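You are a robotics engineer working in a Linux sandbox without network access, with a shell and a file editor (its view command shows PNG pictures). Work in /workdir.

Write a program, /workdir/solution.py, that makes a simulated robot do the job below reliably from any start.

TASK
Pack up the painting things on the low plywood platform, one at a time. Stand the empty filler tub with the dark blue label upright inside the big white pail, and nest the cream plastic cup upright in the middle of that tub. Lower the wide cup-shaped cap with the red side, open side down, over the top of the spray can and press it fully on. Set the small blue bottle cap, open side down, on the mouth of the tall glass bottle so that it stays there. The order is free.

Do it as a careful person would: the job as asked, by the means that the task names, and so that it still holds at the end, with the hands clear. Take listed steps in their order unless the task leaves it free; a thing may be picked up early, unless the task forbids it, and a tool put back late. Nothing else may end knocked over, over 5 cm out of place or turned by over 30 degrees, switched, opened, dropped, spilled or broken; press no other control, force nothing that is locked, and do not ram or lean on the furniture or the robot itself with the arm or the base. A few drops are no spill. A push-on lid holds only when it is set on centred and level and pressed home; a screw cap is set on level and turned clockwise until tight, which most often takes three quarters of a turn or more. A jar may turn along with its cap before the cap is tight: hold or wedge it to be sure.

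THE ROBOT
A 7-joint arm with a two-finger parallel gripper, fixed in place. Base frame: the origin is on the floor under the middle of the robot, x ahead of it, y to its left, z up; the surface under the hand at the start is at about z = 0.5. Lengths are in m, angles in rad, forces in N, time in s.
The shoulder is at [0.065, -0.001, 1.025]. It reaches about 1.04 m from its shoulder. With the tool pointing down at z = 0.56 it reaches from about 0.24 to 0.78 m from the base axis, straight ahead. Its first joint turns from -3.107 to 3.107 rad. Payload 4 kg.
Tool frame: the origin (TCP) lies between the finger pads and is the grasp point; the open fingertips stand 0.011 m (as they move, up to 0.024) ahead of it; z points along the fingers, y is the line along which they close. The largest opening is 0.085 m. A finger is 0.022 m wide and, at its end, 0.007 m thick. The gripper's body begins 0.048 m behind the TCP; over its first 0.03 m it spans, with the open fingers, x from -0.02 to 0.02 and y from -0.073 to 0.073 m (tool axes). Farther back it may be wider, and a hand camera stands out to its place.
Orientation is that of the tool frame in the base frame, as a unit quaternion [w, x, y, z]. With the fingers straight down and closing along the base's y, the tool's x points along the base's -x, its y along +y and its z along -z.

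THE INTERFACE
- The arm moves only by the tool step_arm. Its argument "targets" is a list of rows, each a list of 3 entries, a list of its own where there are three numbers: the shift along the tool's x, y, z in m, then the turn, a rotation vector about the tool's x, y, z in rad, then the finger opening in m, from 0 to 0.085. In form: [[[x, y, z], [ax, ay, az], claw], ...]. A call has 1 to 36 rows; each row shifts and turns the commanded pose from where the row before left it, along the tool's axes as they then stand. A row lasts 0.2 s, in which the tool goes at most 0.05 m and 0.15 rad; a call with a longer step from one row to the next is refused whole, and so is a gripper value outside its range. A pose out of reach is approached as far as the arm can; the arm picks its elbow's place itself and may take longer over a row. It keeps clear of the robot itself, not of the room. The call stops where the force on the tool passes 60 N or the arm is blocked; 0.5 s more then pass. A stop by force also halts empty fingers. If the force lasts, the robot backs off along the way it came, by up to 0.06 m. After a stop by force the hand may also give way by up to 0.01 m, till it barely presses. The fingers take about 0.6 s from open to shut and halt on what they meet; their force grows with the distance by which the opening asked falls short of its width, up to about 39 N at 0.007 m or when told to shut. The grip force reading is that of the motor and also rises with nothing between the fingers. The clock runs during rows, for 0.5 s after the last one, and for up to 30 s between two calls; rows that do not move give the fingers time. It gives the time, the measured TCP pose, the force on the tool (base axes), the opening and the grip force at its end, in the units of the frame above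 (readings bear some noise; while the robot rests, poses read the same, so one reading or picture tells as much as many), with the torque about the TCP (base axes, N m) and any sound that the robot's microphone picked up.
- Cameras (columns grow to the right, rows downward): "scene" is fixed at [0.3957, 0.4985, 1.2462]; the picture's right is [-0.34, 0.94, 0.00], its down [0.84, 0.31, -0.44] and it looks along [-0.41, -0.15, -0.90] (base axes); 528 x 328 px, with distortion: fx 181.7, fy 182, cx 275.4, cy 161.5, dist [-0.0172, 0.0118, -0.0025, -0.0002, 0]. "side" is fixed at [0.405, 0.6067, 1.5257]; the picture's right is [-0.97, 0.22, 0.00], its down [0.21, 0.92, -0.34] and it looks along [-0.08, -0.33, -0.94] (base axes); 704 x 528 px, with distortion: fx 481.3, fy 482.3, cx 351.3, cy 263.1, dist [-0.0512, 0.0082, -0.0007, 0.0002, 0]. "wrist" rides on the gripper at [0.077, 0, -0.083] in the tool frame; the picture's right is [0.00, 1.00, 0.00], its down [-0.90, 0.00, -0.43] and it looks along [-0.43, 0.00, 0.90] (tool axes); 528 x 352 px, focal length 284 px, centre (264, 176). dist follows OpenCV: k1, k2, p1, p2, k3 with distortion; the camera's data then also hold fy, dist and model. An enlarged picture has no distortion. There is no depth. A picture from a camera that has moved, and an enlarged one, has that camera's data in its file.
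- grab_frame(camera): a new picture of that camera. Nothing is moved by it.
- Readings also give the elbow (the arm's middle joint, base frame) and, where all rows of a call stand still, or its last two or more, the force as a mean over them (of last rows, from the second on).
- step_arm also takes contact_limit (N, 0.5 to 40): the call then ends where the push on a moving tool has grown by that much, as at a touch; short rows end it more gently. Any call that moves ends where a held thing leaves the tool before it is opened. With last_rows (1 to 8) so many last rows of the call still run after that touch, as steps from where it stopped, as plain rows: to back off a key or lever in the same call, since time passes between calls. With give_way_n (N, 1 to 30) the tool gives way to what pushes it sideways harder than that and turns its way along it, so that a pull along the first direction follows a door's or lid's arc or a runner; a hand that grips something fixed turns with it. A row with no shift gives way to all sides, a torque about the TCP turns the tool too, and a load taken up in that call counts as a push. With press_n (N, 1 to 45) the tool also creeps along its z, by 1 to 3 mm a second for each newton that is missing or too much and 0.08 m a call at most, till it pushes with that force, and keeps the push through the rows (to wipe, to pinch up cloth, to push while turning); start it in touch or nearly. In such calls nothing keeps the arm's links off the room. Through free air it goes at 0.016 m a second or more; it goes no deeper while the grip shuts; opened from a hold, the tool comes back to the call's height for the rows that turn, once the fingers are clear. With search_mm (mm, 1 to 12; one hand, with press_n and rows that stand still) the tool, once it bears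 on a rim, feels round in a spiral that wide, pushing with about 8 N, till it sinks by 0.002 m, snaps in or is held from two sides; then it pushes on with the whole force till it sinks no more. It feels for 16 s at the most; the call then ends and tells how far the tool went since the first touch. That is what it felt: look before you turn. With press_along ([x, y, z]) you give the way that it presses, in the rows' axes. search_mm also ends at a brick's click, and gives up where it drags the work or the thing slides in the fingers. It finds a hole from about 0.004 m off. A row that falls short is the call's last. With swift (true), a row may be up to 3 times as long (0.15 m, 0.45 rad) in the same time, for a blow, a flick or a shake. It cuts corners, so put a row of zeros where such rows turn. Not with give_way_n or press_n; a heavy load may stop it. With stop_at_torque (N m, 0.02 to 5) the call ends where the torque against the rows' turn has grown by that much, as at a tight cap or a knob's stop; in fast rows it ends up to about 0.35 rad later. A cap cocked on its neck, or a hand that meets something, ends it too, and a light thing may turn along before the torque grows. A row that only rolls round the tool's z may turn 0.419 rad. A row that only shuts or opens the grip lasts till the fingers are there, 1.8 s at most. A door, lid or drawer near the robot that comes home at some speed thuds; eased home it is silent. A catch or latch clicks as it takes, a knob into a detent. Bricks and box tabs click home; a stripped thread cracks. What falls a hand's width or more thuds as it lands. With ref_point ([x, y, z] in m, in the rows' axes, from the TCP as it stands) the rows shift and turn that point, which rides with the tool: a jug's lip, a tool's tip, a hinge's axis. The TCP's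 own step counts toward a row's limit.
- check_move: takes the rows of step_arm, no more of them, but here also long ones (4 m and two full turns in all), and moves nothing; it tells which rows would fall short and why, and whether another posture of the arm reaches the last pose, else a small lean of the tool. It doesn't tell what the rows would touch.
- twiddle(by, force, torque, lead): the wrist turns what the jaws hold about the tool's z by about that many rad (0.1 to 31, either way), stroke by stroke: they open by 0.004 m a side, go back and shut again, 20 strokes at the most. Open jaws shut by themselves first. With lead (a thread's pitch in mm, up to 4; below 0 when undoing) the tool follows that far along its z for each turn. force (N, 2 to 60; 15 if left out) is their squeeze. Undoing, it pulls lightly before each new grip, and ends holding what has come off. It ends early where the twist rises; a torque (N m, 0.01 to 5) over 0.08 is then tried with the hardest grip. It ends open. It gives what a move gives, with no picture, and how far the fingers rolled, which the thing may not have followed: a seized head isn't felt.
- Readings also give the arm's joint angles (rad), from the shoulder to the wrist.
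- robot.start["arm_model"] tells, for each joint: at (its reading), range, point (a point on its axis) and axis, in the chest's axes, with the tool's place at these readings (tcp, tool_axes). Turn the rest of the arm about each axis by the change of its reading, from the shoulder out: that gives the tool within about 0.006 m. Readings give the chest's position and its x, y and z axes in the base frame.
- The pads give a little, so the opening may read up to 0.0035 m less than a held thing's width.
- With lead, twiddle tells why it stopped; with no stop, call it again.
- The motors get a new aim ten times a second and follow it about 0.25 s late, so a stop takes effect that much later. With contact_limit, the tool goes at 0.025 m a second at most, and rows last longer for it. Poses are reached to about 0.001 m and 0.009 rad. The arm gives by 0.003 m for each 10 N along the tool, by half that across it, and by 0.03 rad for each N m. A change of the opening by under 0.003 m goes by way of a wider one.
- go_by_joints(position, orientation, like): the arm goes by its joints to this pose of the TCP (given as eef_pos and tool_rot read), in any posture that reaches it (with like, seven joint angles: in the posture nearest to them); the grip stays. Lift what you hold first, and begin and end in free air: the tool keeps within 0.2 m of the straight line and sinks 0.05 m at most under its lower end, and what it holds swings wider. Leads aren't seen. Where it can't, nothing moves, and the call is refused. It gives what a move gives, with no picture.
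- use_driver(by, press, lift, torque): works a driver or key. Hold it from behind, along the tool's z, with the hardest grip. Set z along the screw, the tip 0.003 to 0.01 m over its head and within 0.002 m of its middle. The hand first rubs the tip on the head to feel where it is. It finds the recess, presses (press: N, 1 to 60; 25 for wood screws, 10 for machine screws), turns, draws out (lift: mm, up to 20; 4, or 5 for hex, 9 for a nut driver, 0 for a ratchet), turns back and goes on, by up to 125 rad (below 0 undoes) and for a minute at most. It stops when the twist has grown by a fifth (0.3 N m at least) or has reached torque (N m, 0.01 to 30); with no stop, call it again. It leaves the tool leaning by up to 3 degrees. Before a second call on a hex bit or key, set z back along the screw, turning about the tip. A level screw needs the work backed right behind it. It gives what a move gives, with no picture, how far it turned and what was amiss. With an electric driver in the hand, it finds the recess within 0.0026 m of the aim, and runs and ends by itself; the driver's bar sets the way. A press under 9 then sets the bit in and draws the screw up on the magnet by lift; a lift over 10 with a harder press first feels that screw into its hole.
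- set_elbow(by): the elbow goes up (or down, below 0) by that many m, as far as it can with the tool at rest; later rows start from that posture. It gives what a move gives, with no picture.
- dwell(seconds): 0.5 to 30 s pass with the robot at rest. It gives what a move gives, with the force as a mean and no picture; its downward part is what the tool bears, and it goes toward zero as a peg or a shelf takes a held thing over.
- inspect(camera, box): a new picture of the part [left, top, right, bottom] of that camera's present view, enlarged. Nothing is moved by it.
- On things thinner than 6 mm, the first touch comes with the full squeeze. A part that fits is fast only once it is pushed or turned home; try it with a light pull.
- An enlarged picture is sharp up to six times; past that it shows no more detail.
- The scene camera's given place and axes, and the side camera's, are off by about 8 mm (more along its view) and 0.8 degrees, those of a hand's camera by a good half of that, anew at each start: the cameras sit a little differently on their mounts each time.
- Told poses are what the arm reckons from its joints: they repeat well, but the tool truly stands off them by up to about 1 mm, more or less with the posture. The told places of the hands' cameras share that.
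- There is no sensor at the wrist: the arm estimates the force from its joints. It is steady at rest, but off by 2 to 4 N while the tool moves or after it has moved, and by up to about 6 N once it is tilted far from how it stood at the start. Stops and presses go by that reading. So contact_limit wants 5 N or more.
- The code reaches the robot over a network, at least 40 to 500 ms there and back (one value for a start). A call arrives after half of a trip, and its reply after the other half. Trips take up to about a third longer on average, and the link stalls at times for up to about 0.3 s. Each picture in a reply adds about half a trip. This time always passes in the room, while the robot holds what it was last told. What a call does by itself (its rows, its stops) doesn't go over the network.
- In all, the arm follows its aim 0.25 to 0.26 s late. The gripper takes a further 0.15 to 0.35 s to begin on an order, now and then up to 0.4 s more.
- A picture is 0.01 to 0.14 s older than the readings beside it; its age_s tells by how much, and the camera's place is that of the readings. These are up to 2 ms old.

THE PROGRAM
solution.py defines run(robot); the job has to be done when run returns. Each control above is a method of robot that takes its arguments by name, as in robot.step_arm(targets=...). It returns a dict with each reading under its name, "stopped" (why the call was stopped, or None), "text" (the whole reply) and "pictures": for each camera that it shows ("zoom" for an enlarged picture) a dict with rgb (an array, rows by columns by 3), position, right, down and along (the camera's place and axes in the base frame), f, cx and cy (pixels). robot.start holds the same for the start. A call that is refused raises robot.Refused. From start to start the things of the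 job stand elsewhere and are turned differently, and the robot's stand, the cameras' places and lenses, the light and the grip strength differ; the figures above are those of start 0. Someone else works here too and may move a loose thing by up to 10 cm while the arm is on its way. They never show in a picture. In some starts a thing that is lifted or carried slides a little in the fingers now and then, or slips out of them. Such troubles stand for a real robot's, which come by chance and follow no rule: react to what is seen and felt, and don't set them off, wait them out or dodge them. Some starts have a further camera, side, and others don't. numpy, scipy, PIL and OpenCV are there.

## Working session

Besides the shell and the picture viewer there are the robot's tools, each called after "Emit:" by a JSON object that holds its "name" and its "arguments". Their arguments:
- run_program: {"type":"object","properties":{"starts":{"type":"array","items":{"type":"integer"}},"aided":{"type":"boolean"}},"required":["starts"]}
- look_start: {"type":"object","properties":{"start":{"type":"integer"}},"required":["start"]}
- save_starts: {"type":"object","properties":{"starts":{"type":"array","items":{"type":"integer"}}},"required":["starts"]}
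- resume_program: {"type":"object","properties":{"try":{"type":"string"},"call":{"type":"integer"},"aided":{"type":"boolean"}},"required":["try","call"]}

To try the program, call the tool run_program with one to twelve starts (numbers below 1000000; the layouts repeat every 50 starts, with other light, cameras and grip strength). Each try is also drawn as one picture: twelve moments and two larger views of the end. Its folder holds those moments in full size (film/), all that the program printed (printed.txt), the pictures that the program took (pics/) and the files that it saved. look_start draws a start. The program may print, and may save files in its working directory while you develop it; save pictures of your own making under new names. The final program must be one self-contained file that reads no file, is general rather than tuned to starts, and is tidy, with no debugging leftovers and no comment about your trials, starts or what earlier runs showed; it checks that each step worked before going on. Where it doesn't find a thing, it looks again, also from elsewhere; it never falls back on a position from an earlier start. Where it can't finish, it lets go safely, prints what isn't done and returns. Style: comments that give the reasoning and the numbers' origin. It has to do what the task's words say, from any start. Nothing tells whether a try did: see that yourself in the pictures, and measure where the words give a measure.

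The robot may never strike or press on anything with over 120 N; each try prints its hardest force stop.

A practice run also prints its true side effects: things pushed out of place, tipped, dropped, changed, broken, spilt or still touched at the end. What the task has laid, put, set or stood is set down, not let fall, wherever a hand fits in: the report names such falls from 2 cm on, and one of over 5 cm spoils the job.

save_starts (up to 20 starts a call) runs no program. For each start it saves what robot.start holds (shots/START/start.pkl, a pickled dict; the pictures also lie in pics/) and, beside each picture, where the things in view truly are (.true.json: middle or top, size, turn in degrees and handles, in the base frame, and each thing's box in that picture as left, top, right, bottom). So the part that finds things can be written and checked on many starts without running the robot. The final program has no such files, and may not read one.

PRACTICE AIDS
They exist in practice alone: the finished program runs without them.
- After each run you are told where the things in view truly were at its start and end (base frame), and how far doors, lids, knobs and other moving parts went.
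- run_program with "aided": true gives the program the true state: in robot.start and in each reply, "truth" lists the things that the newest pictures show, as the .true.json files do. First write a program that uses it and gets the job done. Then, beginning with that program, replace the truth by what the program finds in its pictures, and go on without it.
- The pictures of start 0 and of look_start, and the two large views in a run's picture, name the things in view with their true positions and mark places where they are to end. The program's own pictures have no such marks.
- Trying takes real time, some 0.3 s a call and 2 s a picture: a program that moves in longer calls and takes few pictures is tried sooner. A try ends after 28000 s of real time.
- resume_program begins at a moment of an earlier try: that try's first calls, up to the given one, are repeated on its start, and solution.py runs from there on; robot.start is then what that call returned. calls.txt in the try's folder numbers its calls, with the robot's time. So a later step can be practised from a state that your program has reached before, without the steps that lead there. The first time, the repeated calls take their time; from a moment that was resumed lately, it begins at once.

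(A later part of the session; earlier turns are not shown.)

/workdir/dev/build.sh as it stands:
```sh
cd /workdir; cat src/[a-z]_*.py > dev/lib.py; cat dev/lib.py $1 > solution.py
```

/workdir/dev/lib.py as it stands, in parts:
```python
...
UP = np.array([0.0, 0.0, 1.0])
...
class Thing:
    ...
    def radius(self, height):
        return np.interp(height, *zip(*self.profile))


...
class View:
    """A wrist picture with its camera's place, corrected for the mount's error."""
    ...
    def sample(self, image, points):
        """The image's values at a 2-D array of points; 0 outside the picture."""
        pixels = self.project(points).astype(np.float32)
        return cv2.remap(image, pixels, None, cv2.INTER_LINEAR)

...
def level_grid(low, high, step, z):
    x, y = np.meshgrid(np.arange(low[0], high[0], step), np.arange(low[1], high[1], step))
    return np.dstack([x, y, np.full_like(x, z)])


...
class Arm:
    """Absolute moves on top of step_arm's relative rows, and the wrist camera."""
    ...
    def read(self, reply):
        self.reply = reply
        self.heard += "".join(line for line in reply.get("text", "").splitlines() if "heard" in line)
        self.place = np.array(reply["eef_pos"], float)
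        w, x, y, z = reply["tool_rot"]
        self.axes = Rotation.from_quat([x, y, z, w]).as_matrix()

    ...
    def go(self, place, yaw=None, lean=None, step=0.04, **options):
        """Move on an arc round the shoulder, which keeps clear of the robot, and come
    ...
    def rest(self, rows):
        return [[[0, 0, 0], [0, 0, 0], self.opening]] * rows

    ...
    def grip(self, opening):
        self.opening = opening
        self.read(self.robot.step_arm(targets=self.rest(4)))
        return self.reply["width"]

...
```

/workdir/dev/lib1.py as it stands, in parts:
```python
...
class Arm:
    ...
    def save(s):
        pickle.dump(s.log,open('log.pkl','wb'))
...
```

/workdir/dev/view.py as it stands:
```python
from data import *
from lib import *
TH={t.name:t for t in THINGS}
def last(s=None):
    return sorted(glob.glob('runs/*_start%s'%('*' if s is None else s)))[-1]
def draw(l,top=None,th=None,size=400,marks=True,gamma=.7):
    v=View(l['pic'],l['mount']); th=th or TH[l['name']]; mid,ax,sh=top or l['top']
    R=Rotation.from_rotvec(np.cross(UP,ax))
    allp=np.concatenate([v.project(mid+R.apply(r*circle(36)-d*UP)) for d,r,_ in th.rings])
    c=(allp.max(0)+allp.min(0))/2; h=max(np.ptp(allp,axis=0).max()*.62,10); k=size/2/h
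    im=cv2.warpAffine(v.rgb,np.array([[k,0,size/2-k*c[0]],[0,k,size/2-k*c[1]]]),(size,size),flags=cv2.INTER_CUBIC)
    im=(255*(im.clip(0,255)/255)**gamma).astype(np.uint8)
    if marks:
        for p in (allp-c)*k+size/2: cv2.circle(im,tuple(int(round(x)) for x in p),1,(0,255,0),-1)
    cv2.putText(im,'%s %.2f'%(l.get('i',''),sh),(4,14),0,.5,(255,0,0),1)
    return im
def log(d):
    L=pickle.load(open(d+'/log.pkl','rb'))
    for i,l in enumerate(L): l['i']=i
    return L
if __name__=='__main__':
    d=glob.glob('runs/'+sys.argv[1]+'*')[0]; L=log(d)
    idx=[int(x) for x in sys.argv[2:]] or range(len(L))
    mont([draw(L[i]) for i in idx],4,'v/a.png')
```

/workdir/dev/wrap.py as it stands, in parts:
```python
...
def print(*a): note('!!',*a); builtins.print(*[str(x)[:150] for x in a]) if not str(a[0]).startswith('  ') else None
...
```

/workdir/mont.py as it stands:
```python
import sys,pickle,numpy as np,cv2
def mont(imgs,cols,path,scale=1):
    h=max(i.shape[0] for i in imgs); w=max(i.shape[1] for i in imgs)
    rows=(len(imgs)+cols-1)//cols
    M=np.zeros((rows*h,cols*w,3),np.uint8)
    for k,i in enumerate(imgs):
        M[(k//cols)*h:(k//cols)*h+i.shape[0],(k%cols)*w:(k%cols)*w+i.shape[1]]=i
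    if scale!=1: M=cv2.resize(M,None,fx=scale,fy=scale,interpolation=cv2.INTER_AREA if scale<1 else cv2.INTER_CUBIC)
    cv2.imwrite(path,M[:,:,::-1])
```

Emit:
{"name": "resume_program", "arguments": {"try": "026_start6", "call": 117, "aided": true}}

```text
start 6: the program ran to its end; ended at 354 s after 43 calls; force stops 0; side effects: tub is still touched; floor cup is still touched; picture: runs/028_start6/film.png
truly, at the start (base frame, m): screw cap middle [0.677, 0.215, 0.507], turned -45.0 degrees; glass bottle middle [0.646, 0.344, 0.627], turned 129.0 degrees; spray paint can middle [0.551, 0.144, 0.586], turned 60.0 degrees; empty filler tub middle [0.738, 0.269, 0.567], turned 32.0 degrees; plastic cup middle [0.822, 0.058, 0.542], turned 42.0 degrees
truly, at the end (base frame, m): screw cap middle [0.677, 0.215, 0.507], turned -45.0 degrees; glass bottle middle [0.646, 0.344, 0.627], turned 129.0 degrees; spray paint can middle [0.551, 0.144, 0.586], turned 60.0 degrees; empty filler tub middle [0.298, 0.489, 0.571], turned 134.0 degrees; plastic cup middle [0.298, 0.489, 0.569], turned 159.0 degrees; white pail middle [0.298, 0.489, 0.6], turned -180.0 degrees; spray can cap middle [0.549, 0.497, 0.525], turned -45.0 degrees
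 z 660.1 F -0.6 cup [0.298, 0.49, 0.607] 102.0 1 tub [0.298, 0.49, 0.571] 87.0 rel -10.7 
c z 660.3 F -0.5 cup [0.297, 0.49, 0.608] 113.0 1 tub [0.298, 0.49, 0.571] 87.0 rel 0.3 
turn -0.50 z 651.9 F -3.2 cup [0.298, 0.49, 0.599] 85.0 1 tub [0.299, 0.49, 0.571] 84.0 rel 1.0 
turn 0.20 z 652.0 F -1.3 cup [0.298, 0.489, 0.599] 124.0 1 tub [0.298, 0.49, 0.571] 88.0 rel 10.3 
turn -0.50 z 648.1 F -0.8 cup [0.298, 0.49, 0.595] 86.0 1 tub [0.299, 0.491, 0.571] 81.0 rel 5.0 
turn 0.20 z 647.6 F -0.4 cup [0.298, 0.489, 0.595] 126.0 1 tub [0.298, 0.49, 0.571] 89.0 rel 11.3 
turn -0.50 z 646.0 F 0.1 cup [0.298, 0.49, 0.593] 86.0 1 tub [0.298, 0.49, 0.571] 71.0 rel -10.7 
turn 0.20 z 645.9 F -0.1 cup [0.297, 0.489, 0.593] 126.0 1 tub [0.297, 0.49, 0.571] 90.0 rel 10.3 
turn -0.50 z 644.4 F 0.5 cup [0.297, 0.49, 0.592] 87.0 1 tub [0.298, 0.49, 0.571] 70.0 rel -8.7 
turn 0.20 z 643.6 F -1.2 cup [0.298, 0.49, 0.591] 127.0 1 tub [0.298, 0.49, 0.571] 92.0 rel 9.3 
turn -0.50 z 641.3 F -0.9 cup [0.298, 0.489, 0.589] 89.0 1 tub [0.299, 0.49, 0.571] 64.0 rel -0.7 
turn 0.20 z 642.4 F -1.4 cup [0.298, 0.489, 0.589] 129.0 1 tub [0.298, 0.49, 0.571] 95.0 rel 8.3 
turn -0.50 z 640.2 F 0.0 cup [0.297, 0.489, 0.587] 92.0 1 tub [0.298, 0.489, 0.571] 74.0 rel -7.7 
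turn 0.20 z 639.9 F -0.6 cup [0.298, 0.489, 0.587] 132.0 1 tub [0.298, 0.49, 0.571] 99.0 rel 7.3 
turn -0.50 z 636.1 F -0.5 cup [0.297, 0.489, 0.583] 96.0 1 tub [0.298, 0.49, 0.571] 77.0 rel -6.7 
turn 0.20 z 636.0 F -1.2 cup [0.298, 0.489, 0.583] 136.0 1 tub [0.298, 0.49, 0.571] 105.0 rel 5.3 
turn -0.50 z 632.4 F -1.6 cup [0.298, 0.489, 0.579] 103.0 1 tub [0.299, 0.49, 0.571] 82.0 rel -4.7 
turn 0.20 z 631.3 F -1.0 cup [0.297, 0.489, 0.579] 142.0 1 tub [0.297, 0.49, 0.571] 112.0 rel 4.3 
turn -0.50 z 627.5 F 0.2 cup [0.297, 0.489, 0.575] 110.0 1 tub [0.298, 0.49, 0.571] 88.0 rel -3.7 
turn 0.20 z 628.6 F -1.6 cup [0.298, 0.489, 0.575] 149.0 1 tub [0.298, 0.49, 0.571] 120.0 rel 3.3 
turn -0.50 z 621.7 F 0.4 cup [0.298, 0.488, 0.569] 118.0 1 tub [0.298, 0.489, 0.571] 94.0 rel -1.7 
turn 0.20 z 622.2 F 0.6 cup [0.299, 0.49, 0.569] 158.0 1 tub [0.299, 0.49, 0.571] 133.0 rel -0.7 
end z 621.7 F 0.0 cup [0.298, 0.489, 0.569] 159.0 1 tub [0.298, 0.489, 0.571] 133.0 rel 0.3
```

```bash
cd /workdir; cat > dev/e13.py <<'E'
def run(robot):
    a=Arm(robot); a.opening=0.047
    p0=a.place.copy(); yaw=a.yaw
    def st():
        T={t['name']:t for t in a.reply['truth']}
        c,t=T.get('plastic cup'),T.get('empty filler tub')
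        return c,t,(c['yaw']-t['yaw']+12.86)%(360/14)-12.86
    def tell(s):
        c,t,rel=st()
        print(s,'z %.1f'%(a.place[2]*1e3),'cup',c['centre'][2],c['yaw'],c['tilt'],'tub',t['centre'][2],t['yaw'],'rel %.1f'%rel,(a.reply['stopped'] or '')[:20])
    for z in (.649,.648,.647,.646,.645,.644,.643):
        a.go(np.r_[p0[:2],.66],yaw); 
        if st()[1]['centre'][2]>.574: tell('lifted'); break
        r=st()[2]; a.go(np.r_[p0[:2],.66],a.yaw-np.radians(r-12.86*np.sign(r)))
        a.go(np.r_[p0[:2],z],step=.002); y=a.yaw; tell('in')
        for t in (-.4,.17,0):
            a.go(np.r_[p0[:2],z],y+t); tell('  turn %.2f'%t)
E
sh dev/build.sh dev/e13.py
```

```text
(no output)
```

Emit:
{"name": "resume_program", "arguments": {"try": "026_start6", "call": 117, "aided": true}}

```text
start 6: the program ran to its end; ended at 305 s after 20 calls; force stops 0; side effects: floor cup is still touched; picture: runs/029_start6/film.png
truly, at the start (base frame, m): screw cap middle [0.677, 0.215, 0.507], turned -45.0 degrees; glass bottle middle [0.646, 0.344, 0.627], turned 129.0 degrees; spray paint can middle [0.551, 0.144, 0.586], turned 60.0 degrees; empty filler tub middle [0.738, 0.269, 0.567], turned 32.0 degrees; plastic cup middle [0.822, 0.058, 0.542], turned 42.0 degrees
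truly, at the end (base frame, m): screw cap middle [0.677, 0.215, 0.507], turned -45.0 degrees; glass bottle middle [0.646, 0.344, 0.627], turned 129.0 degrees; spray paint can middle [0.551, 0.144, 0.586], turned 60.0 degrees; empty filler tub middle [0.299, 0.49, 0.585], turned 90.0 degrees; plastic cup middle [0.298, 0.489, 0.608], turned 102.0 degrees; white pail middle [0.297, 0.489, 0.6], turned 180.0 degrees; spray can cap middle [0.549, 0.497, 0.525], turned -45.0 degrees
in z 649.2 cup 0.597 100.0 1 tub 0.571 87.0 rel -12.7 
  turn -0.40 z 648.9 cup 0.596 77.0 1 tub 0.571 85.0 rel -8.0 
  turn 0.17 z 648.9 cup 0.596 110.0 1 tub 0.571 91.0 rel -6.7 
  turn 0.00 z 648.6 cup 0.596 100.0 1 tub 0.571 88.0 rel 12.0 
in z 648.2 cup 0.595 101.0 1 tub 0.571 88.0 rel -12.7 
  turn -0.40 z 648.2 cup 0.595 78.0 1 tub 0.571 83.0 rel -5.0 
  turn 0.17 z 648.1 cup 0.595 111.0 1 tub 0.571 84.0 rel 1.3 
  turn 0.00 z 647.9 cup 0.595 101.0 1 tub 0.571 83.0 rel -7.7 
in z 647.0 cup 0.594 96.0 1 tub 0.571 84.0 rel 12.0 
  turn -0.40 z 646.6 cup 0.594 73.0 1 tub 0.571 61.0 rel 12.0 
  turn 0.17 z 646.9 cup 0.594 106.0 1 tub 0.572 93.0 rel -12.7 
  turn 0.00 z 646.8 cup 0.594 96.0 1 tub 0.571 84.0 rel 12.0 
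lifted z 660.5 cup 0.607 102.0 1 tub 0.585 90.0 rel 12.0
```

```bash
cd /workdir; cat dev/data.py | head -40; cat > dev/t23.py <<'E'
from view import *
out=[]
name=sys.argv[1]
for d in sorted(glob.glob('runs/026_*')):
    L=log(d)
    c=[l for l in L if l['name']==name and len(l['args'])==2 and l['top'][2]>.5 and l['truth'] and l['held'] is None]
    for l in c[:1]:
        v=View(l['pic'],l['mount']); th=TH[name]; mid=l['top'][0]; yaw=np.radians(l['truth']['yaw'])
        a=yaw+np.linspace(0,2*np.pi,720,endpoint=False)
        prof=[(0,th.rings[1][1]+.002),(0,th.rings[0][1]),(th.height-.005,th.radius(0)-.002),(th.height-.005,0)]
        n=[25,70,30]; pr=np.concatenate([np.linspace(prof[i],prof[i+1],n[i]) for i in range(3)])
        P=mid+np.stack([pr[:,1:]*np.cos(a),pr[:,1:]*np.sin(a),-pr[:,:1]+0*a],-1)
        im=v.sample(v.rgb,P); g=im.mean(2); hp=(g-cv2.GaussianBlur(g,(0,0),sigmaX=12,sigmaY=.5))
        hp=cv2.GaussianBlur(hp,(0,0),1.2)
        out.append(np.concatenate([im.clip(0,255),np.dstack([128+hp*25]*3).clip(0,255)],1).astype(np.uint8))
from PIL import Image
Image.fromarray(np.concatenate(out)).save('v/a.png')
E
python3 dev/t23.py cup
```

```text
import sys,glob,pickle,json; sys.path.insert(0,'/workdir'); sys.path.insert(0,'/workdir/dev')
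import numpy as np,cv2
from mont import mont
SC={1:(.452,.523),2:(.428,.548),3:(.46,.531),4:(.469,.507),5:(.434,.471),6:(.549,.497),8:(.489,.416),9:(.404,.572),10:(.527,.519),11:(.508,.579),12:(.566,.48),13:(.501,.572)}
NM={'screw cap':'bottle cap','glass bottle':'bottle','spray paint can':'can','empty filler tub':'tub','white pot':'pail','white pail':'pail','plastic cup':'cup','spray can cap':'can cap'}
def true(s):
    T={}
    for f in glob.glob(f'/workdir/shots/{s%50}/pics/*.true.json'):
        for t in json.load(open(f))['things']: T[NM[t['name']]]=np.array(t.get('centre',t.get('top'))[:2])
    if s in SC: T['can cap']=np.array(SC[s])
    if s==6: T['pail']=np.array([.297,.489])
    return T
def load(s):
    f=glob.glob(f'/workdir/runs/0{"09" if s<2 else "10"}_start{s}/log.pkl')[0]
    return [l for l in pickle.load(open(f,'rb')) if l['name']!='tile']
```

View /workdir/v/a.png

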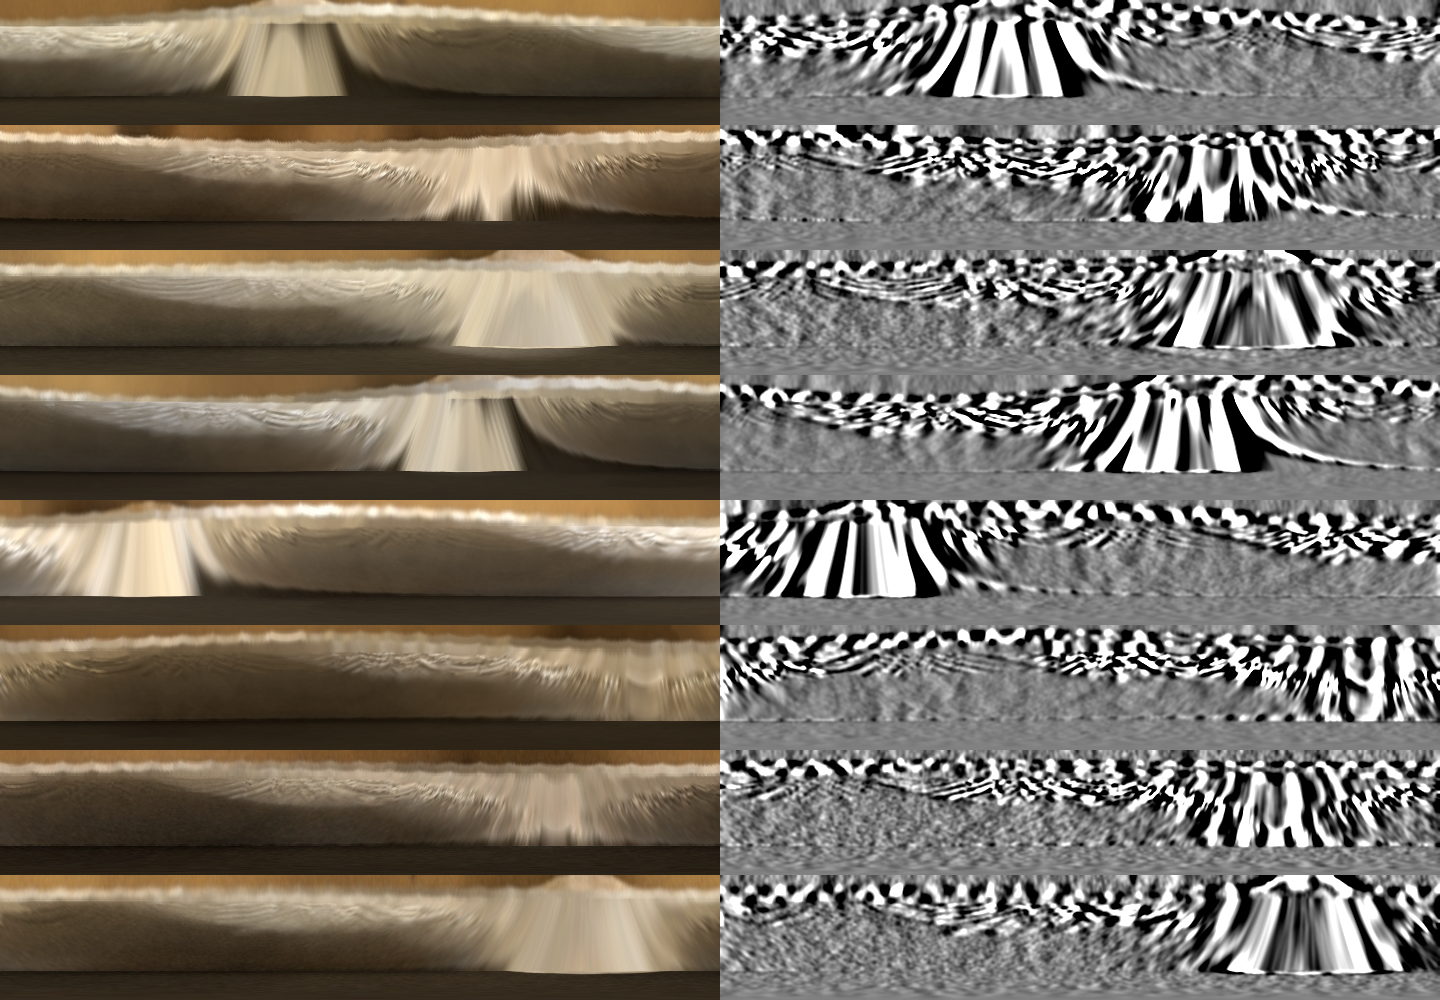

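```bash
cd /workdir; cat > dev/e13.py <<'E'
import time
def run(robot):
    a=Arm(robot); a.opening=0.047
    p0=a.place.copy(); yaw=a.yaw; rng=np.random.default_rng(SEED)
    def st():
        T={t['name']:t for t in a.reply['truth']}
        c,t=T.get('plastic cup'),T.get('empty filler tub')
        return c,t,(c['yaw']-t['yaw']+12.86)%(360/14)-12.86
    def roll(t): return [[[0,0,0],[0,0,t],a.opening]]
    def down(d): return [[[0,0,d],[0,0,0],a.opening]]
    c,t,_=st() if 'truth' in a.reply else (0,0,0)
    z0=p0[2]-(c['centre'][2]-.5955)
    for trial in range(14):
        a.go(np.r_[p0[:2],z0+.012],yaw); 
        if st()[1]['centre'][2]>.574: print('lifted'); break
        r=st()[2]; want=12.86+rng.uniform(-4,4); d=(want-r+12.86)%25.714-12.86
        a.go(np.r_[p0[:2]+rng.normal(0,.0005,2),z0+.003+rng.uniform(0,.001)],a.yaw+np.radians(d),step=.003); o='in %.0f:'%st()[2]
        cyc=roll(-.33)+a.rest(1)+roll(.25)*2+a.rest(1)+roll(-.17)+a.rest(2)+down(.0003)
        for k in range(7):
            a.read(robot.step_arm(targets=cyc*4)); o+=' %.1f/%.0f'%((a.place[2]-z0)*1e3,st()[2])
        print(o,'tilt',st()[0]['tilt'],st()[0]['centre'][2])
SEED=1
E
sh dev/build.sh dev/e13.py
```

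```text
(no output)
```

Emit:
{"name": "resume_program", "arguments": {"try": "026_start6", "call": 117, "aided": true}}

```text
start 6: the program ran to its end; ended at 329 s after 11 calls; force stops 0; side effects: floor cup is still touched; picture: runs/030_start6/film.png
truly, at the start (base frame, m): screw cap middle [0.677, 0.215, 0.507], turned -45.0 degrees; glass bottle middle [0.646, 0.344, 0.627], turned 129.0 degrees; spray paint can middle [0.551, 0.144, 0.586], turned 60.0 degrees; empty filler tub middle [0.738, 0.269, 0.567], turned 32.0 degrees; plastic cup middle [0.822, 0.058, 0.542], turned 42.0 degrees
truly, at the end (base frame, m): screw cap middle [0.677, 0.215, 0.507], turned -45.0 degrees; glass bottle middle [0.646, 0.344, 0.627], turned 129.0 degrees; spray paint can middle [0.551, 0.144, 0.586], turned 60.0 degrees; empty filler tub middle [0.298, 0.489, 0.586], turned 62.0 degrees; plastic cup middle [0.297, 0.489, 0.607], turned 103.0 degrees; white pail middle [0.297, 0.489, 0.6], turned 180.0 degrees; spray can cap middle [0.549, 0.497, 0.525], turned -45.0 degrees
in -12: 2.5/12 1.6/-12 0.3/2 -1.3/-11 -1.9/-12 -3.2/-11 -4.2/-10 tilt 1 0.591
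lifted
```

```bash
cd /workdir; cat > dev/e13.py <<'E'
def run(robot):
    a=Arm(robot); a.opening=0.047
    p0=a.place.copy(); yaw=a.yaw; rng=np.random.default_rng(SEED)
    def st():
        T={t['name']:t for t in a.reply['truth']}
        c,t=T.get('plastic cup'),T.get('empty filler tub')
        return c,t,(c['yaw']-t['yaw'])%(360/14)-12.86
    def tell(s=''):
        c,t,r=st(); print(s,'z %.1f cup %.0f tilt %d phi %.1f tubyaw %d F %s w %s'%((a.place[2]-z0)*1e3,(c['centre'][2]-.5955)*1e3,c['tilt'],r,t['yaw'],a.reply['wrist_force'][2],a.reply['width']),(a.reply['stopped'] or '')[:30])
    c,t,_=st()
    z0=p0[2]-(c['centre'][2]-.5955)
    a.grip(SPREAD); tell('spread')
    a.go(np.r_[p0[:2],z0+.012],yaw-1.2); tell()
    for z in np.arange(.002,-.025,-.002):
        a.go(np.r_[p0[:2],z0+z],a.yaw+(.3 if z>-.005 else .1)); tell()
        if a.reply['wrist_force'][2]>25: break
SEED=1; SPREAD=.053
E
sh dev/build.sh dev/e13.py
```

```text
(no output)
```

Emit:
{"name": "resume_program", "arguments": {"try": "026_start6", "call": 117, "aided": true}}

```text
start 6: the program ran to its end; ended at 296 s after 17 calls; force stops 0; side effects: tub is still touched; floor cup is still touched; picture: runs/031_start6/film.png
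truly, at the start (base frame, m): screw cap middle [0.677, 0.215, 0.507], turned -45.0 degrees; glass bottle middle [0.646, 0.344, 0.627], turned 129.0 degrees; spray paint can middle [0.551, 0.144, 0.586], turned 60.0 degrees; empty filler tub middle [0.738, 0.269, 0.567], turned 32.0 degrees; plastic cup middle [0.822, 0.058, 0.542], turned 42.0 degrees
truly, at the end (base frame, m): screw cap middle [0.677, 0.215, 0.507], turned -45.0 degrees; glass bottle middle [0.646, 0.344, 0.627], turned 129.0 degrees; spray paint can middle [0.551, 0.144, 0.586], turned 60.0 degrees; empty filler tub middle [0.299, 0.49, 0.571], turned 143.0 degrees; plastic cup middle [0.301, 0.488, 0.584], turned 152.0 degrees; white pail middle [0.297, 0.489, 0.6], turned -180.0 degrees; spray can cap middle [0.549, 0.497, 0.525], turned -45.0 degrees
spread z 91.4 cup 92 tilt 2 phi 2.1 tubyaw 87 F -0.7 w 0.0536 
 z 12.3 cup 13 tilt 3 phi 11.3 tubyaw 87 F -2.2 w 0.0536 
 z 2.3 cup 3 tilt 3 phi 2.6 tubyaw 87 F -2.7 w 0.0536 
 z -0.1 cup 0 tilt 3 phi -7.1 tubyaw 88 F -0.6 w 0.0536 
 z -1.7 cup -1 tilt 3 phi 0.9 tubyaw 97 F 1.0 w 0.0536 
 z -4.5 cup -4 tilt 2 phi -8.9 tubyaw 98 F -1.2 w 0.0536 
 z -5.5 cup -5 tilt 2 phi -4.9 tubyaw 100 F -1.2 w 0.0536 
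 z -8.1 cup -7 tilt 3 phi -3.9 tubyaw 105 F 1.2 w 0.0536 
 z -9.4 cup -9 tilt 3 phi -3.9 tubyaw 110 F 0.9 w 0.0536 
 z -11.1 cup -10 tilt 2 phi -3.9 tubyaw 116 F 3.2 w 0.054 
 z -13.1 cup -11 tilt 2 phi -3.9 tubyaw 120 F 4.0 w 0.054 
 z -15.9 cup -12 tilt 3 phi -3.9 tubyaw 124 F 4.3 w 0.054 
 z -17.6 cup -12 tilt 3 phi -4.9 tubyaw 129 F 6.3 w 0.054 
 z -19.0 cup -12 tilt 4 phi -3.9 tubyaw 133 F 7.0 w 0.054 
 z -20.8 cup -12 tilt 4 phi -4.9 tubyaw 138 F 9.2 w 0.054 
 z -21.4 cup -12 tilt 4 phi -3.9 tubyaw 143 F 11.7 w 0.0536
```

```bash
cd /workdir; cat > dev/e13.py <<'E'
def run(robot):
    a=Arm(robot); a.opening=0.047
    p0=a.place.copy(); yaw=a.yaw; rng=np.random.default_rng(SEED)
    def st():
        T={t['name']:t for t in a.reply['truth']}
        c,t=T.get('plastic cup'),T.get('empty filler tub')
        return c,t,(c['yaw']-t['yaw'])%(360/14)-12.86
    def tell(s=''):
        c,t,r=st(); print(s,'z %.1f cup %.0f tilt %d phi %.1f tubyaw %d F %s w %s'%((a.place[2]-z0)*1e3,(c['centre'][2]-.5955)*1e3,c['tilt'],r,t['yaw'],a.reply['wrist_force'][2],a.reply['width']),(a.reply['stopped'] or '')[:30])
    c,t,_=st()
    z0=p0[2]-(c['centre'][2]-.5955)
    a.go(np.r_[p0[:2],z0+.012],yaw-1.2)
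    a.go(np.r_[p0[:2],z0+.002],a.yaw-np.radians(st()[2]-PHI)); tell()
    a.go(np.r_[p0[:2],z0-.002]); tell()
    for z in np.arange(-.004,-.031,-.002):
        a.go(np.r_[p0[:2],z0+z],a.yaw+.12); tell()
        if a.reply['wrist_force'][2]>25: break
SEED=1; PHI=0.5
E
sh dev/build.sh dev/e13.py
```

```text
(no output)
```

Emit:
{"name": "resume_program", "arguments": {"try": "026_start6", "call": 117, "aided": true}}

```text
start 6: the program ran to its end; ended at 298 s after 18 calls; force stops 0; side effects: tub is still touched; floor cup is still touched; picture: runs/032_start6/film.png
truly, at the start (base frame, m): screw cap middle [0.677, 0.215, 0.507], turned -45.0 degrees; glass bottle middle [0.646, 0.344, 0.627], turned 129.0 degrees; spray paint can middle [0.551, 0.144, 0.586], turned 60.0 degrees; empty filler tub middle [0.738, 0.269, 0.567], turned 32.0 degrees; plastic cup middle [0.822, 0.058, 0.542], turned 42.0 degrees
truly, at the end (base frame, m): screw cap middle [0.677, 0.215, 0.507], turned -45.0 degrees; glass bottle middle [0.646, 0.344, 0.627], turned 129.0 degrees; spray paint can middle [0.551, 0.144, 0.586], turned 60.0 degrees; empty filler tub middle [0.299, 0.49, 0.571], turned 167.0 degrees; plastic cup middle [0.3, 0.49, 0.585], turned 106.0 degrees; white pail middle [0.298, 0.489, 0.6], turned -180.0 degrees; spray can cap middle [0.549, 0.497, 0.525], turned -45.0 degrees
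 z 1.6 cup 1 tilt 1 phi 0.3 tubyaw 87 F -2.9 w 0.0467 
 z -1.3 cup -2 tilt 1 phi 0.3 tubyaw 87 F -1.8 w 0.0467 
 z -2.9 cup -3 tilt 1 phi 1.3 tubyaw 93 F 3.4 w 0.0467 
 z -5.6 cup -4 tilt 0 phi 1.3 tubyaw 98 F 3.6 w 0.0467 
 z -7.3 cup -5 tilt 1 phi 1.3 tubyaw 104 F 3.4 w 0.0467 
 z -9.6 cup -6 tilt 1 phi 1.3 tubyaw 110 F 3.7 w 0.0467 
 z -11.7 cup -6 tilt 1 phi 1.3 tubyaw 115 F 4.6 w 0.0467 
 z -13.7 cup -6 tilt 1 phi 1.3 tubyaw 120 F 4.8 w 0.0467 
 z -15.6 cup -6 tilt 1 phi 1.3 tubyaw 125 F 7.3 w 0.0467 
 z -17.3 cup -6 tilt 1 phi 1.3 tubyaw 130 F 7.2 w 0.0464 
 z -18.8 cup -6 tilt 1 phi 2.3 tubyaw 135 F 8.8 w 0.046 
 z -20.5 cup -6 tilt 1 phi 2.3 tubyaw 141 F 12.4 w 0.0456 
 z -22.5 cup -7 tilt 2 phi 2.3 tubyaw 147 F 12.6 w 0.0456 
 z -25.9 cup -10 tilt 2 phi 3.3 tubyaw 153 F 14.3 w 0.0452 
 z -26.1 cup -10 tilt 2 phi 3.3 tubyaw 160 F 15.7 w 0.0452 
 z -26.3 cup -11 tilt 2 phi 3.3 tubyaw 167 F 22.2 w 0.0448
```

```bash
cd /workdir; cat > dev/e13.py <<'E'
def run(robot):
    a=Arm(robot); a.opening=0.047
    p0=a.place.copy(); yaw=a.yaw; rng=np.random.default_rng(SEED)
    def st():
        T={t['name']:t for t in a.reply['truth']}
        c,t=T.get('plastic cup'),T.get('empty filler tub')
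        return c,t,(c['yaw']-t['yaw'])%(360/14)-12.86
    def tell(s=''):
        c,t,r=st(); return '%.0f(%.0f t%d c%d)'%(r,(np.array(t['centre'])-p0)@side*1e3,t['tilt'],c['tilt'])
    c,t,_=st()
    z0=p0[2]-(c['centre'][2]-.5955); P=np.r_[p0[:2],z0]
    for ax,A,phi in ((1,.004,1),(1,.004,-2),(1,.007,1),(1,.007,-1),(0,.007,1),(0,.007,-1)):
        a.go(P+.05*UP,yaw)
        a.go(P+.05*UP,a.yaw-np.radians(st()[2]-phi)); side=a.axes[:,ax]*[1,1,0]; o=tell(); at=0
        for k in range(7):
            to=A*(-1)**k if k<6 else 0
            a.go(P+.05*UP+at*side); a.go(P+.006*UP+to*side,step=.01); at=to; o+=' '+tell()
        print(ax,A,o)
SEED=1; PHI=0.5
E
sh dev/build.sh dev/e13.py
```

```text
(no output)
```

Emit:
{"name": "resume_program", "arguments": {"try": "026_start6", "call": 117, "aided": true}}

```text
start 6: the program ran to its end; ended at 462 s after 97 calls; force stops 0; side effects: floor cup is still touched; floor cup does not stay where it was left; tub does not stay where it was left; picture: runs/033_start6/film.png
truly, at the start (base frame, m): screw cap middle [0.677, 0.215, 0.507], turned -45.0 degrees; glass bottle middle [0.646, 0.344, 0.627], turned 129.0 degrees; spray paint can middle [0.551, 0.144, 0.586], turned 60.0 degrees; empty filler tub middle [0.738, 0.269, 0.567], turned 32.0 degrees; plastic cup middle [0.822, 0.058, 0.542], turned 42.0 degrees
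truly, at the end (base frame, m): screw cap middle [0.677, 0.215, 0.507], turned -45.0 degrees; glass bottle middle [0.646, 0.344, 0.627], turned 129.0 degrees; spray paint can middle [0.551, 0.144, 0.586], turned 60.0 degrees; empty filler tub middle [0.296, 0.487, 0.573], turned 80.0 degrees; plastic cup middle [0.297, 0.489, 0.601], turned 91.0 degrees; white pail middle [0.298, 0.489, 0.6], turned 180.0 degrees; spray can cap middle [0.549, 0.497, 0.525], turned -45.0 degrees
1 0.004 1(0 t0 c1) 1(2 t1 c1) 1(-1 t2 c1) 2(1 t2 c1) 2(-1 t2 c1) 2(1 t2 c1) 3(-0 t2 c1) 3(-1 t1 c1)
1 0.004 -1(-1 t0 c1) -1(1 t2 c1) -2(-0 t2 c1) -3(1 t2 c1) -4(-1 t2 c1) -4(1 t2 c1) -5(-0 t2 c1) -6(-1 t0 c1)
1 0.007 1(-1 t0 c1) 1(3 t3 c2) 2(-1 t4 c2) 2(5 t2 c2) 4(-7 t0 c1) 8(6 t0 c1) 12(-6 t0 c1) -13(-1 t0 c1)
1 0.007 -2(-1 t0 c1) -2(3 t3 c2) -5(-8 t0 c2) -9(7 t0 c2) 12(-7 t0 c2) -13(6 t0 c2) -13(-5 t1 c2) -13(-3 t1 c2)
0 0.007 1(-1 t0 c1) 1(2 t3 c1) 1(-6 t0 c1) 1(-0 t5 c1) 2(-6 t1 c2) 2(-0 t5 c2) 2(-6 t1 c2) 2(-4 t2 c2)
0 0.007 -1(-2 t0 c2) -1(3 t3 c2) -2(-6 t0 c2) -2(-0 t5 c2) -2(-6 t1 c2) -2(-0 t5 c2) -2(-6 t1 c2) -2(-4 t2 c2)
```

```bash
cd /workdir; cat > dev/e13.py <<'E'
def run(robot):
    a=Arm(robot); a.opening=0.047
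    p0=a.place.copy(); yaw=a.yaw; rng=np.random.default_rng(SEED)
    def st():
        T={t['name']:t for t in a.reply['truth']}
        c,t=T.get('plastic cup'),T.get('empty filler tub')
        return c,t,(c['yaw']-t['yaw'])%(360/14)-12.86
    def tell(s=''):
        c,t,r=st(); return '%.0f(t%d c%d)'%(r,t['tilt'],c['tilt'])
    c,t,_=st()
    z0=p0[2]-(c['centre'][2]-.5955); P=np.r_[p0[:2],z0]
    def path(pts,n):
        rows=[]; at=a.place
        for p in pts:
            rows+=[[((p-at)@a.aim/n).tolist(),[0,0,0],a.opening]]*n; at=p
        a.read(robot.step_arm(targets=rows+a.rest(3)))
    for name in VAR:
      for ang in (0,.11,.22,.33):
        a.go(P+.03*UP,yaw)
        a.go(P+.03*UP,a.yaw-np.radians(st()[2]-.5)); o=tell()
        for k in range(4):
            pts=[]
            for j in range(2):
                g=ang+(0 if 'f' in name else .4*((2*k+j)%3-1))
                side=np.cos(g)*a.aim[:,1]+np.sin(g)*a.aim[:,0]; A=.008
                if name[0]=='d': pts+=[P+.055*UP-A*side,P+.012*UP+A*side,P+.055*UP+A*side,P+.012*UP-A*side]
                if name[0]=='z': pts+=[P+.055*UP-A*side,P+.012*UP+A*side]*2
                if name[0]=='u': pts+=[P+.055*UP+A*side,P+.012*UP+A*side,P+.055*UP-A*side,P+.012*UP-A*side]
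            path(pts,4); o+=' '+tell()
        print(name,ang,o)
SEED=1; VAR=('df','d','z','u')
E
sh dev/build.sh dev/e13.py
```

```text
(no output)
```

Emit:
{"name": "resume_program", "arguments": {"try": "026_start6", "call": 117, "aided": true}}

```text
start 6: the program ran to its end; ended at 819 s after 97 calls; force stops 0; side effects: floor cup is still touched; picture: runs/034_start6/film.png
truly, at the start (base frame, m): screw cap middle [0.677, 0.215, 0.507], turned -45.0 degrees; glass bottle middle [0.646, 0.344, 0.627], turned 129.0 degrees; spray paint can middle [0.551, 0.144, 0.586], turned 60.0 degrees; empty filler tub middle [0.738, 0.269, 0.567], turned 32.0 degrees; plastic cup middle [0.822, 0.058, 0.542], turned 42.0 degrees
truly, at the end (base frame, m): screw cap middle [0.677, 0.215, 0.507], turned -45.0 degrees; glass bottle middle [0.646, 0.344, 0.627], turned 129.0 degrees; spray paint can middle [0.551, 0.144, 0.586], turned 60.0 degrees; empty filler tub middle [0.293, 0.489, 0.572], turned 65.0 degrees; plastic cup middle [0.289, 0.489, 0.609], turned 106.0 degrees; white pail middle [0.298, 0.489, 0.6], turned 180.0 degrees; spray can cap middle [0.549, 0.497, 0.525], turned -45.0 degrees
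df 0 1(t0 c1) 2(t3 c1) 3(t2 c1) 5(t2 c1) -13(t0 c1)
df 0.11 -13(t9 c1) 12(t0 c1) -13(t0 c1) -13(t1 c1) -13(t0 c1)
df 0.22 0(t0 c1) 1(t2 c1) 0(t2 c2) 0(t2 c2) 1(t2 c2)
df 0.33 0(t0 c2) 1(t0 c2) 0(t1 c2) 0(t1 c2) 0(t2 c2)
d 0 1(t0 c2) 2(t2 c2) 3(t2 c2) 5(t1 c2) 12(t1 c2)
d 0.11 -1(t0 c2) -1(t2 c2) -1(t2 c2) -2(t0 c2) -2(t1 c2)
d 0.22 -4(t0 c2) -5(t2 c2) -7(t2 c2) -13(t1 c1) -13(t1 c1)
d 0.33 -13(t10 c1) 12(t0 c1) -13(t0 c1) -13(t1 c1) -13(t1 c1)
z 0 0(t0 c1) 0(t3 c1) 0(t3 c1) 2(t4 c1) 3(t4 c1)
z 0.11 0(t0 c1) 3(t4 c1) 4(t4 c1) -13(t0 c1) -13(t3 c1)
z 0.22 -13(t9 c1) -13(t0 c1) -13(t0 c0) 12(t0 c1) -13(t2 c1)
z 0.33 0(t0 c1) 1(t3 c1) 2(t3 c1) 3(t3 c1) 7(t3 c1)
u 0 0(t0 c1) 2(t1 c1) 3(t2 c1) 12(t1 c1) 12(t0 c1)
u 0.11 0(t0 c1) 0(t2 c1) -1(t2 c1) 0(t2 c1) 0(t3 c1)
u 0.22 0(t0 c1) 0(t2 c1) 0(t3 c1) 1(t2 c1) 3(t1 c1)
u 0.33 -1(t0 c1) 0(t3 c1) 0(t2 c1) 0(t2 c1) 2(t2 c1)
```

```bash
cd /workdir; python3 - <<'E'
s=open('dev/e13.py').read()
s=s[:s.index("    for name in VAR:")]+'''    for name,A,hi in VAR:
      for ang in (0,.15,.3):
        a.go(P+.07*UP,yaw); a.go(P+.012*UP); a.go(P+.07*UP)
        a.go(P+.07*UP,a.yaw-np.radians(st()[2]-1.2)); o=tell()
        for k in range(3):
            pts=[]
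            for j in range(2):
                side=np.cos(ang)*a.aim[:,0]+np.sin(ang)*a.aim[:,1]
                if name[0]=='d': pts+=[P+hi*UP-A*side,P+.008*UP+A*side,P+hi*UP+A*side,P+.008*UP-A*side]
                if name[0]=='z': pts+=[P+hi*UP-A*side,P+.008*UP+A*side]*2
            path(pts,4); o+=' '+tell()
        print(name,A,hi,ang,o)
SEED=1; VAR=(('d',.016,.05),('z',.016,.05),('d',.016,.03),('d',.012,.05))
'''
open('dev/e13.py','w').write(s)
E
sh dev/build.sh dev/e13.py
```

```text
(no output)
```

Emit:
{"name": "resume_program", "arguments": {"try": "026_start6", "call": 117, "aided": true}}

```text
start 6: the program ran to its end; ended at 633 s after 85 calls; force stops 0; side effects: tub is still touched; picture: runs/035_start6/film.png
truly, at the start (base frame, m): screw cap middle [0.677, 0.215, 0.507], turned -45.0 degrees; glass bottle middle [0.646, 0.344, 0.627], turned 129.0 degrees; spray paint can middle [0.551, 0.144, 0.586], turned 60.0 degrees; empty filler tub middle [0.738, 0.269, 0.567], turned 32.0 degrees; plastic cup middle [0.822, 0.058, 0.542], turned 42.0 degrees
truly, at the end (base frame, m): screw cap middle [0.677, 0.215, 0.507], turned -45.0 degrees; glass bottle middle [0.646, 0.344, 0.627], turned 129.0 degrees; spray paint can middle [0.551, 0.144, 0.586], turned 60.0 degrees; empty filler tub middle [0.301, 0.496, 0.571], turned -20.0 degrees; white pot top [0.297, 0.489, 0.504], turned 180.0 degrees; plastic cup middle [0.301, 0.496, 0.551], turned 109.0 degrees; white pail middle [0.297, 0.489, 0.6], turned 180.0 degrees; spray can cap middle [0.549, 0.497, 0.525], turned -45.0 degrees
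d 0.016 0.05 0 1(t0 c1) 12(t1 c1) 12(t1 c1) -13(t0 c1)
d 0.016 0.05 0.15 1(t0 c1) 12(t0 c2) 12(t0 c1) 12(t0 c1)
d 0.016 0.05 0.3 1(t0 c1) 12(t0 c1) 12(t0 c1) 12(t0 c1)
z 0.016 0.05 0 1(t0 c1) 12(t0 c2) -12(t0 c2) 12(t0 c2)
z 0.016 0.05 0.15 2(t0 c1) 13(t0 c2) 13(t0 c1) 13(t0 c1)
z 0.016 0.05 0.3 2(t0 c1) 13(t1 c2) 13(t1 c2) 13(t0 c2)
d 0.016 0.03 0 1(t0 c3) -13(t4 c2) -13(t3 c2) -13(t6 c3)
d 0.016 0.03 0.15 1(t0 c2) -12(t2 c4) 12(t3 c4) -12(t4 c5)
d 0.016 0.03 0.3 -12(t0 c1) -12(t2 c2) -12(t3 c4) -12(t4 c5)
d 0.012 0.05 0 -12(t0 c1) -12(t0 c1) -12(t1 c1) -12(t1 c1)
d 0.012 0.05 0.15 12(t0 c1) -12(t0 c1) -12(t1 c1) 12(t1 c1)
d 0.012 0.05 0.3 12(t0 c0) 12(t1 c1) -12(t1 c1) -12(t1 c1)
```

```bash
cd /workdir; cat > dev/t24.py <<'E'
from view import *
ims=[]
for r,i,j in (('026_start4',22,7),('026_start7',28,7),('026_start12',25,7),('026_start3',24,7)):
    L=log('runs/'+r)
    j=[l['i'] for l in L if l['name']=='tub' and l['held'] is None and len(l['args'])>2][0]
    for k in (i,j):
        l=L[k]; v=View(l['pic'],l['mount']); m=l['args'][0]; top=np.r_[m[:2],.639]
        g=level_grid(top[:2]-.05,top[:2]+.05,.00025,.639)
        im=v.sample(v.rgb,g); ims.append((255*(im.clip(0,255)/255)**.6).astype(np.uint8))
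mont(ims[::2]+ims[1::2],4,'v/a.png')
E
python3 dev/t24.py
```

```text
(no output)
```

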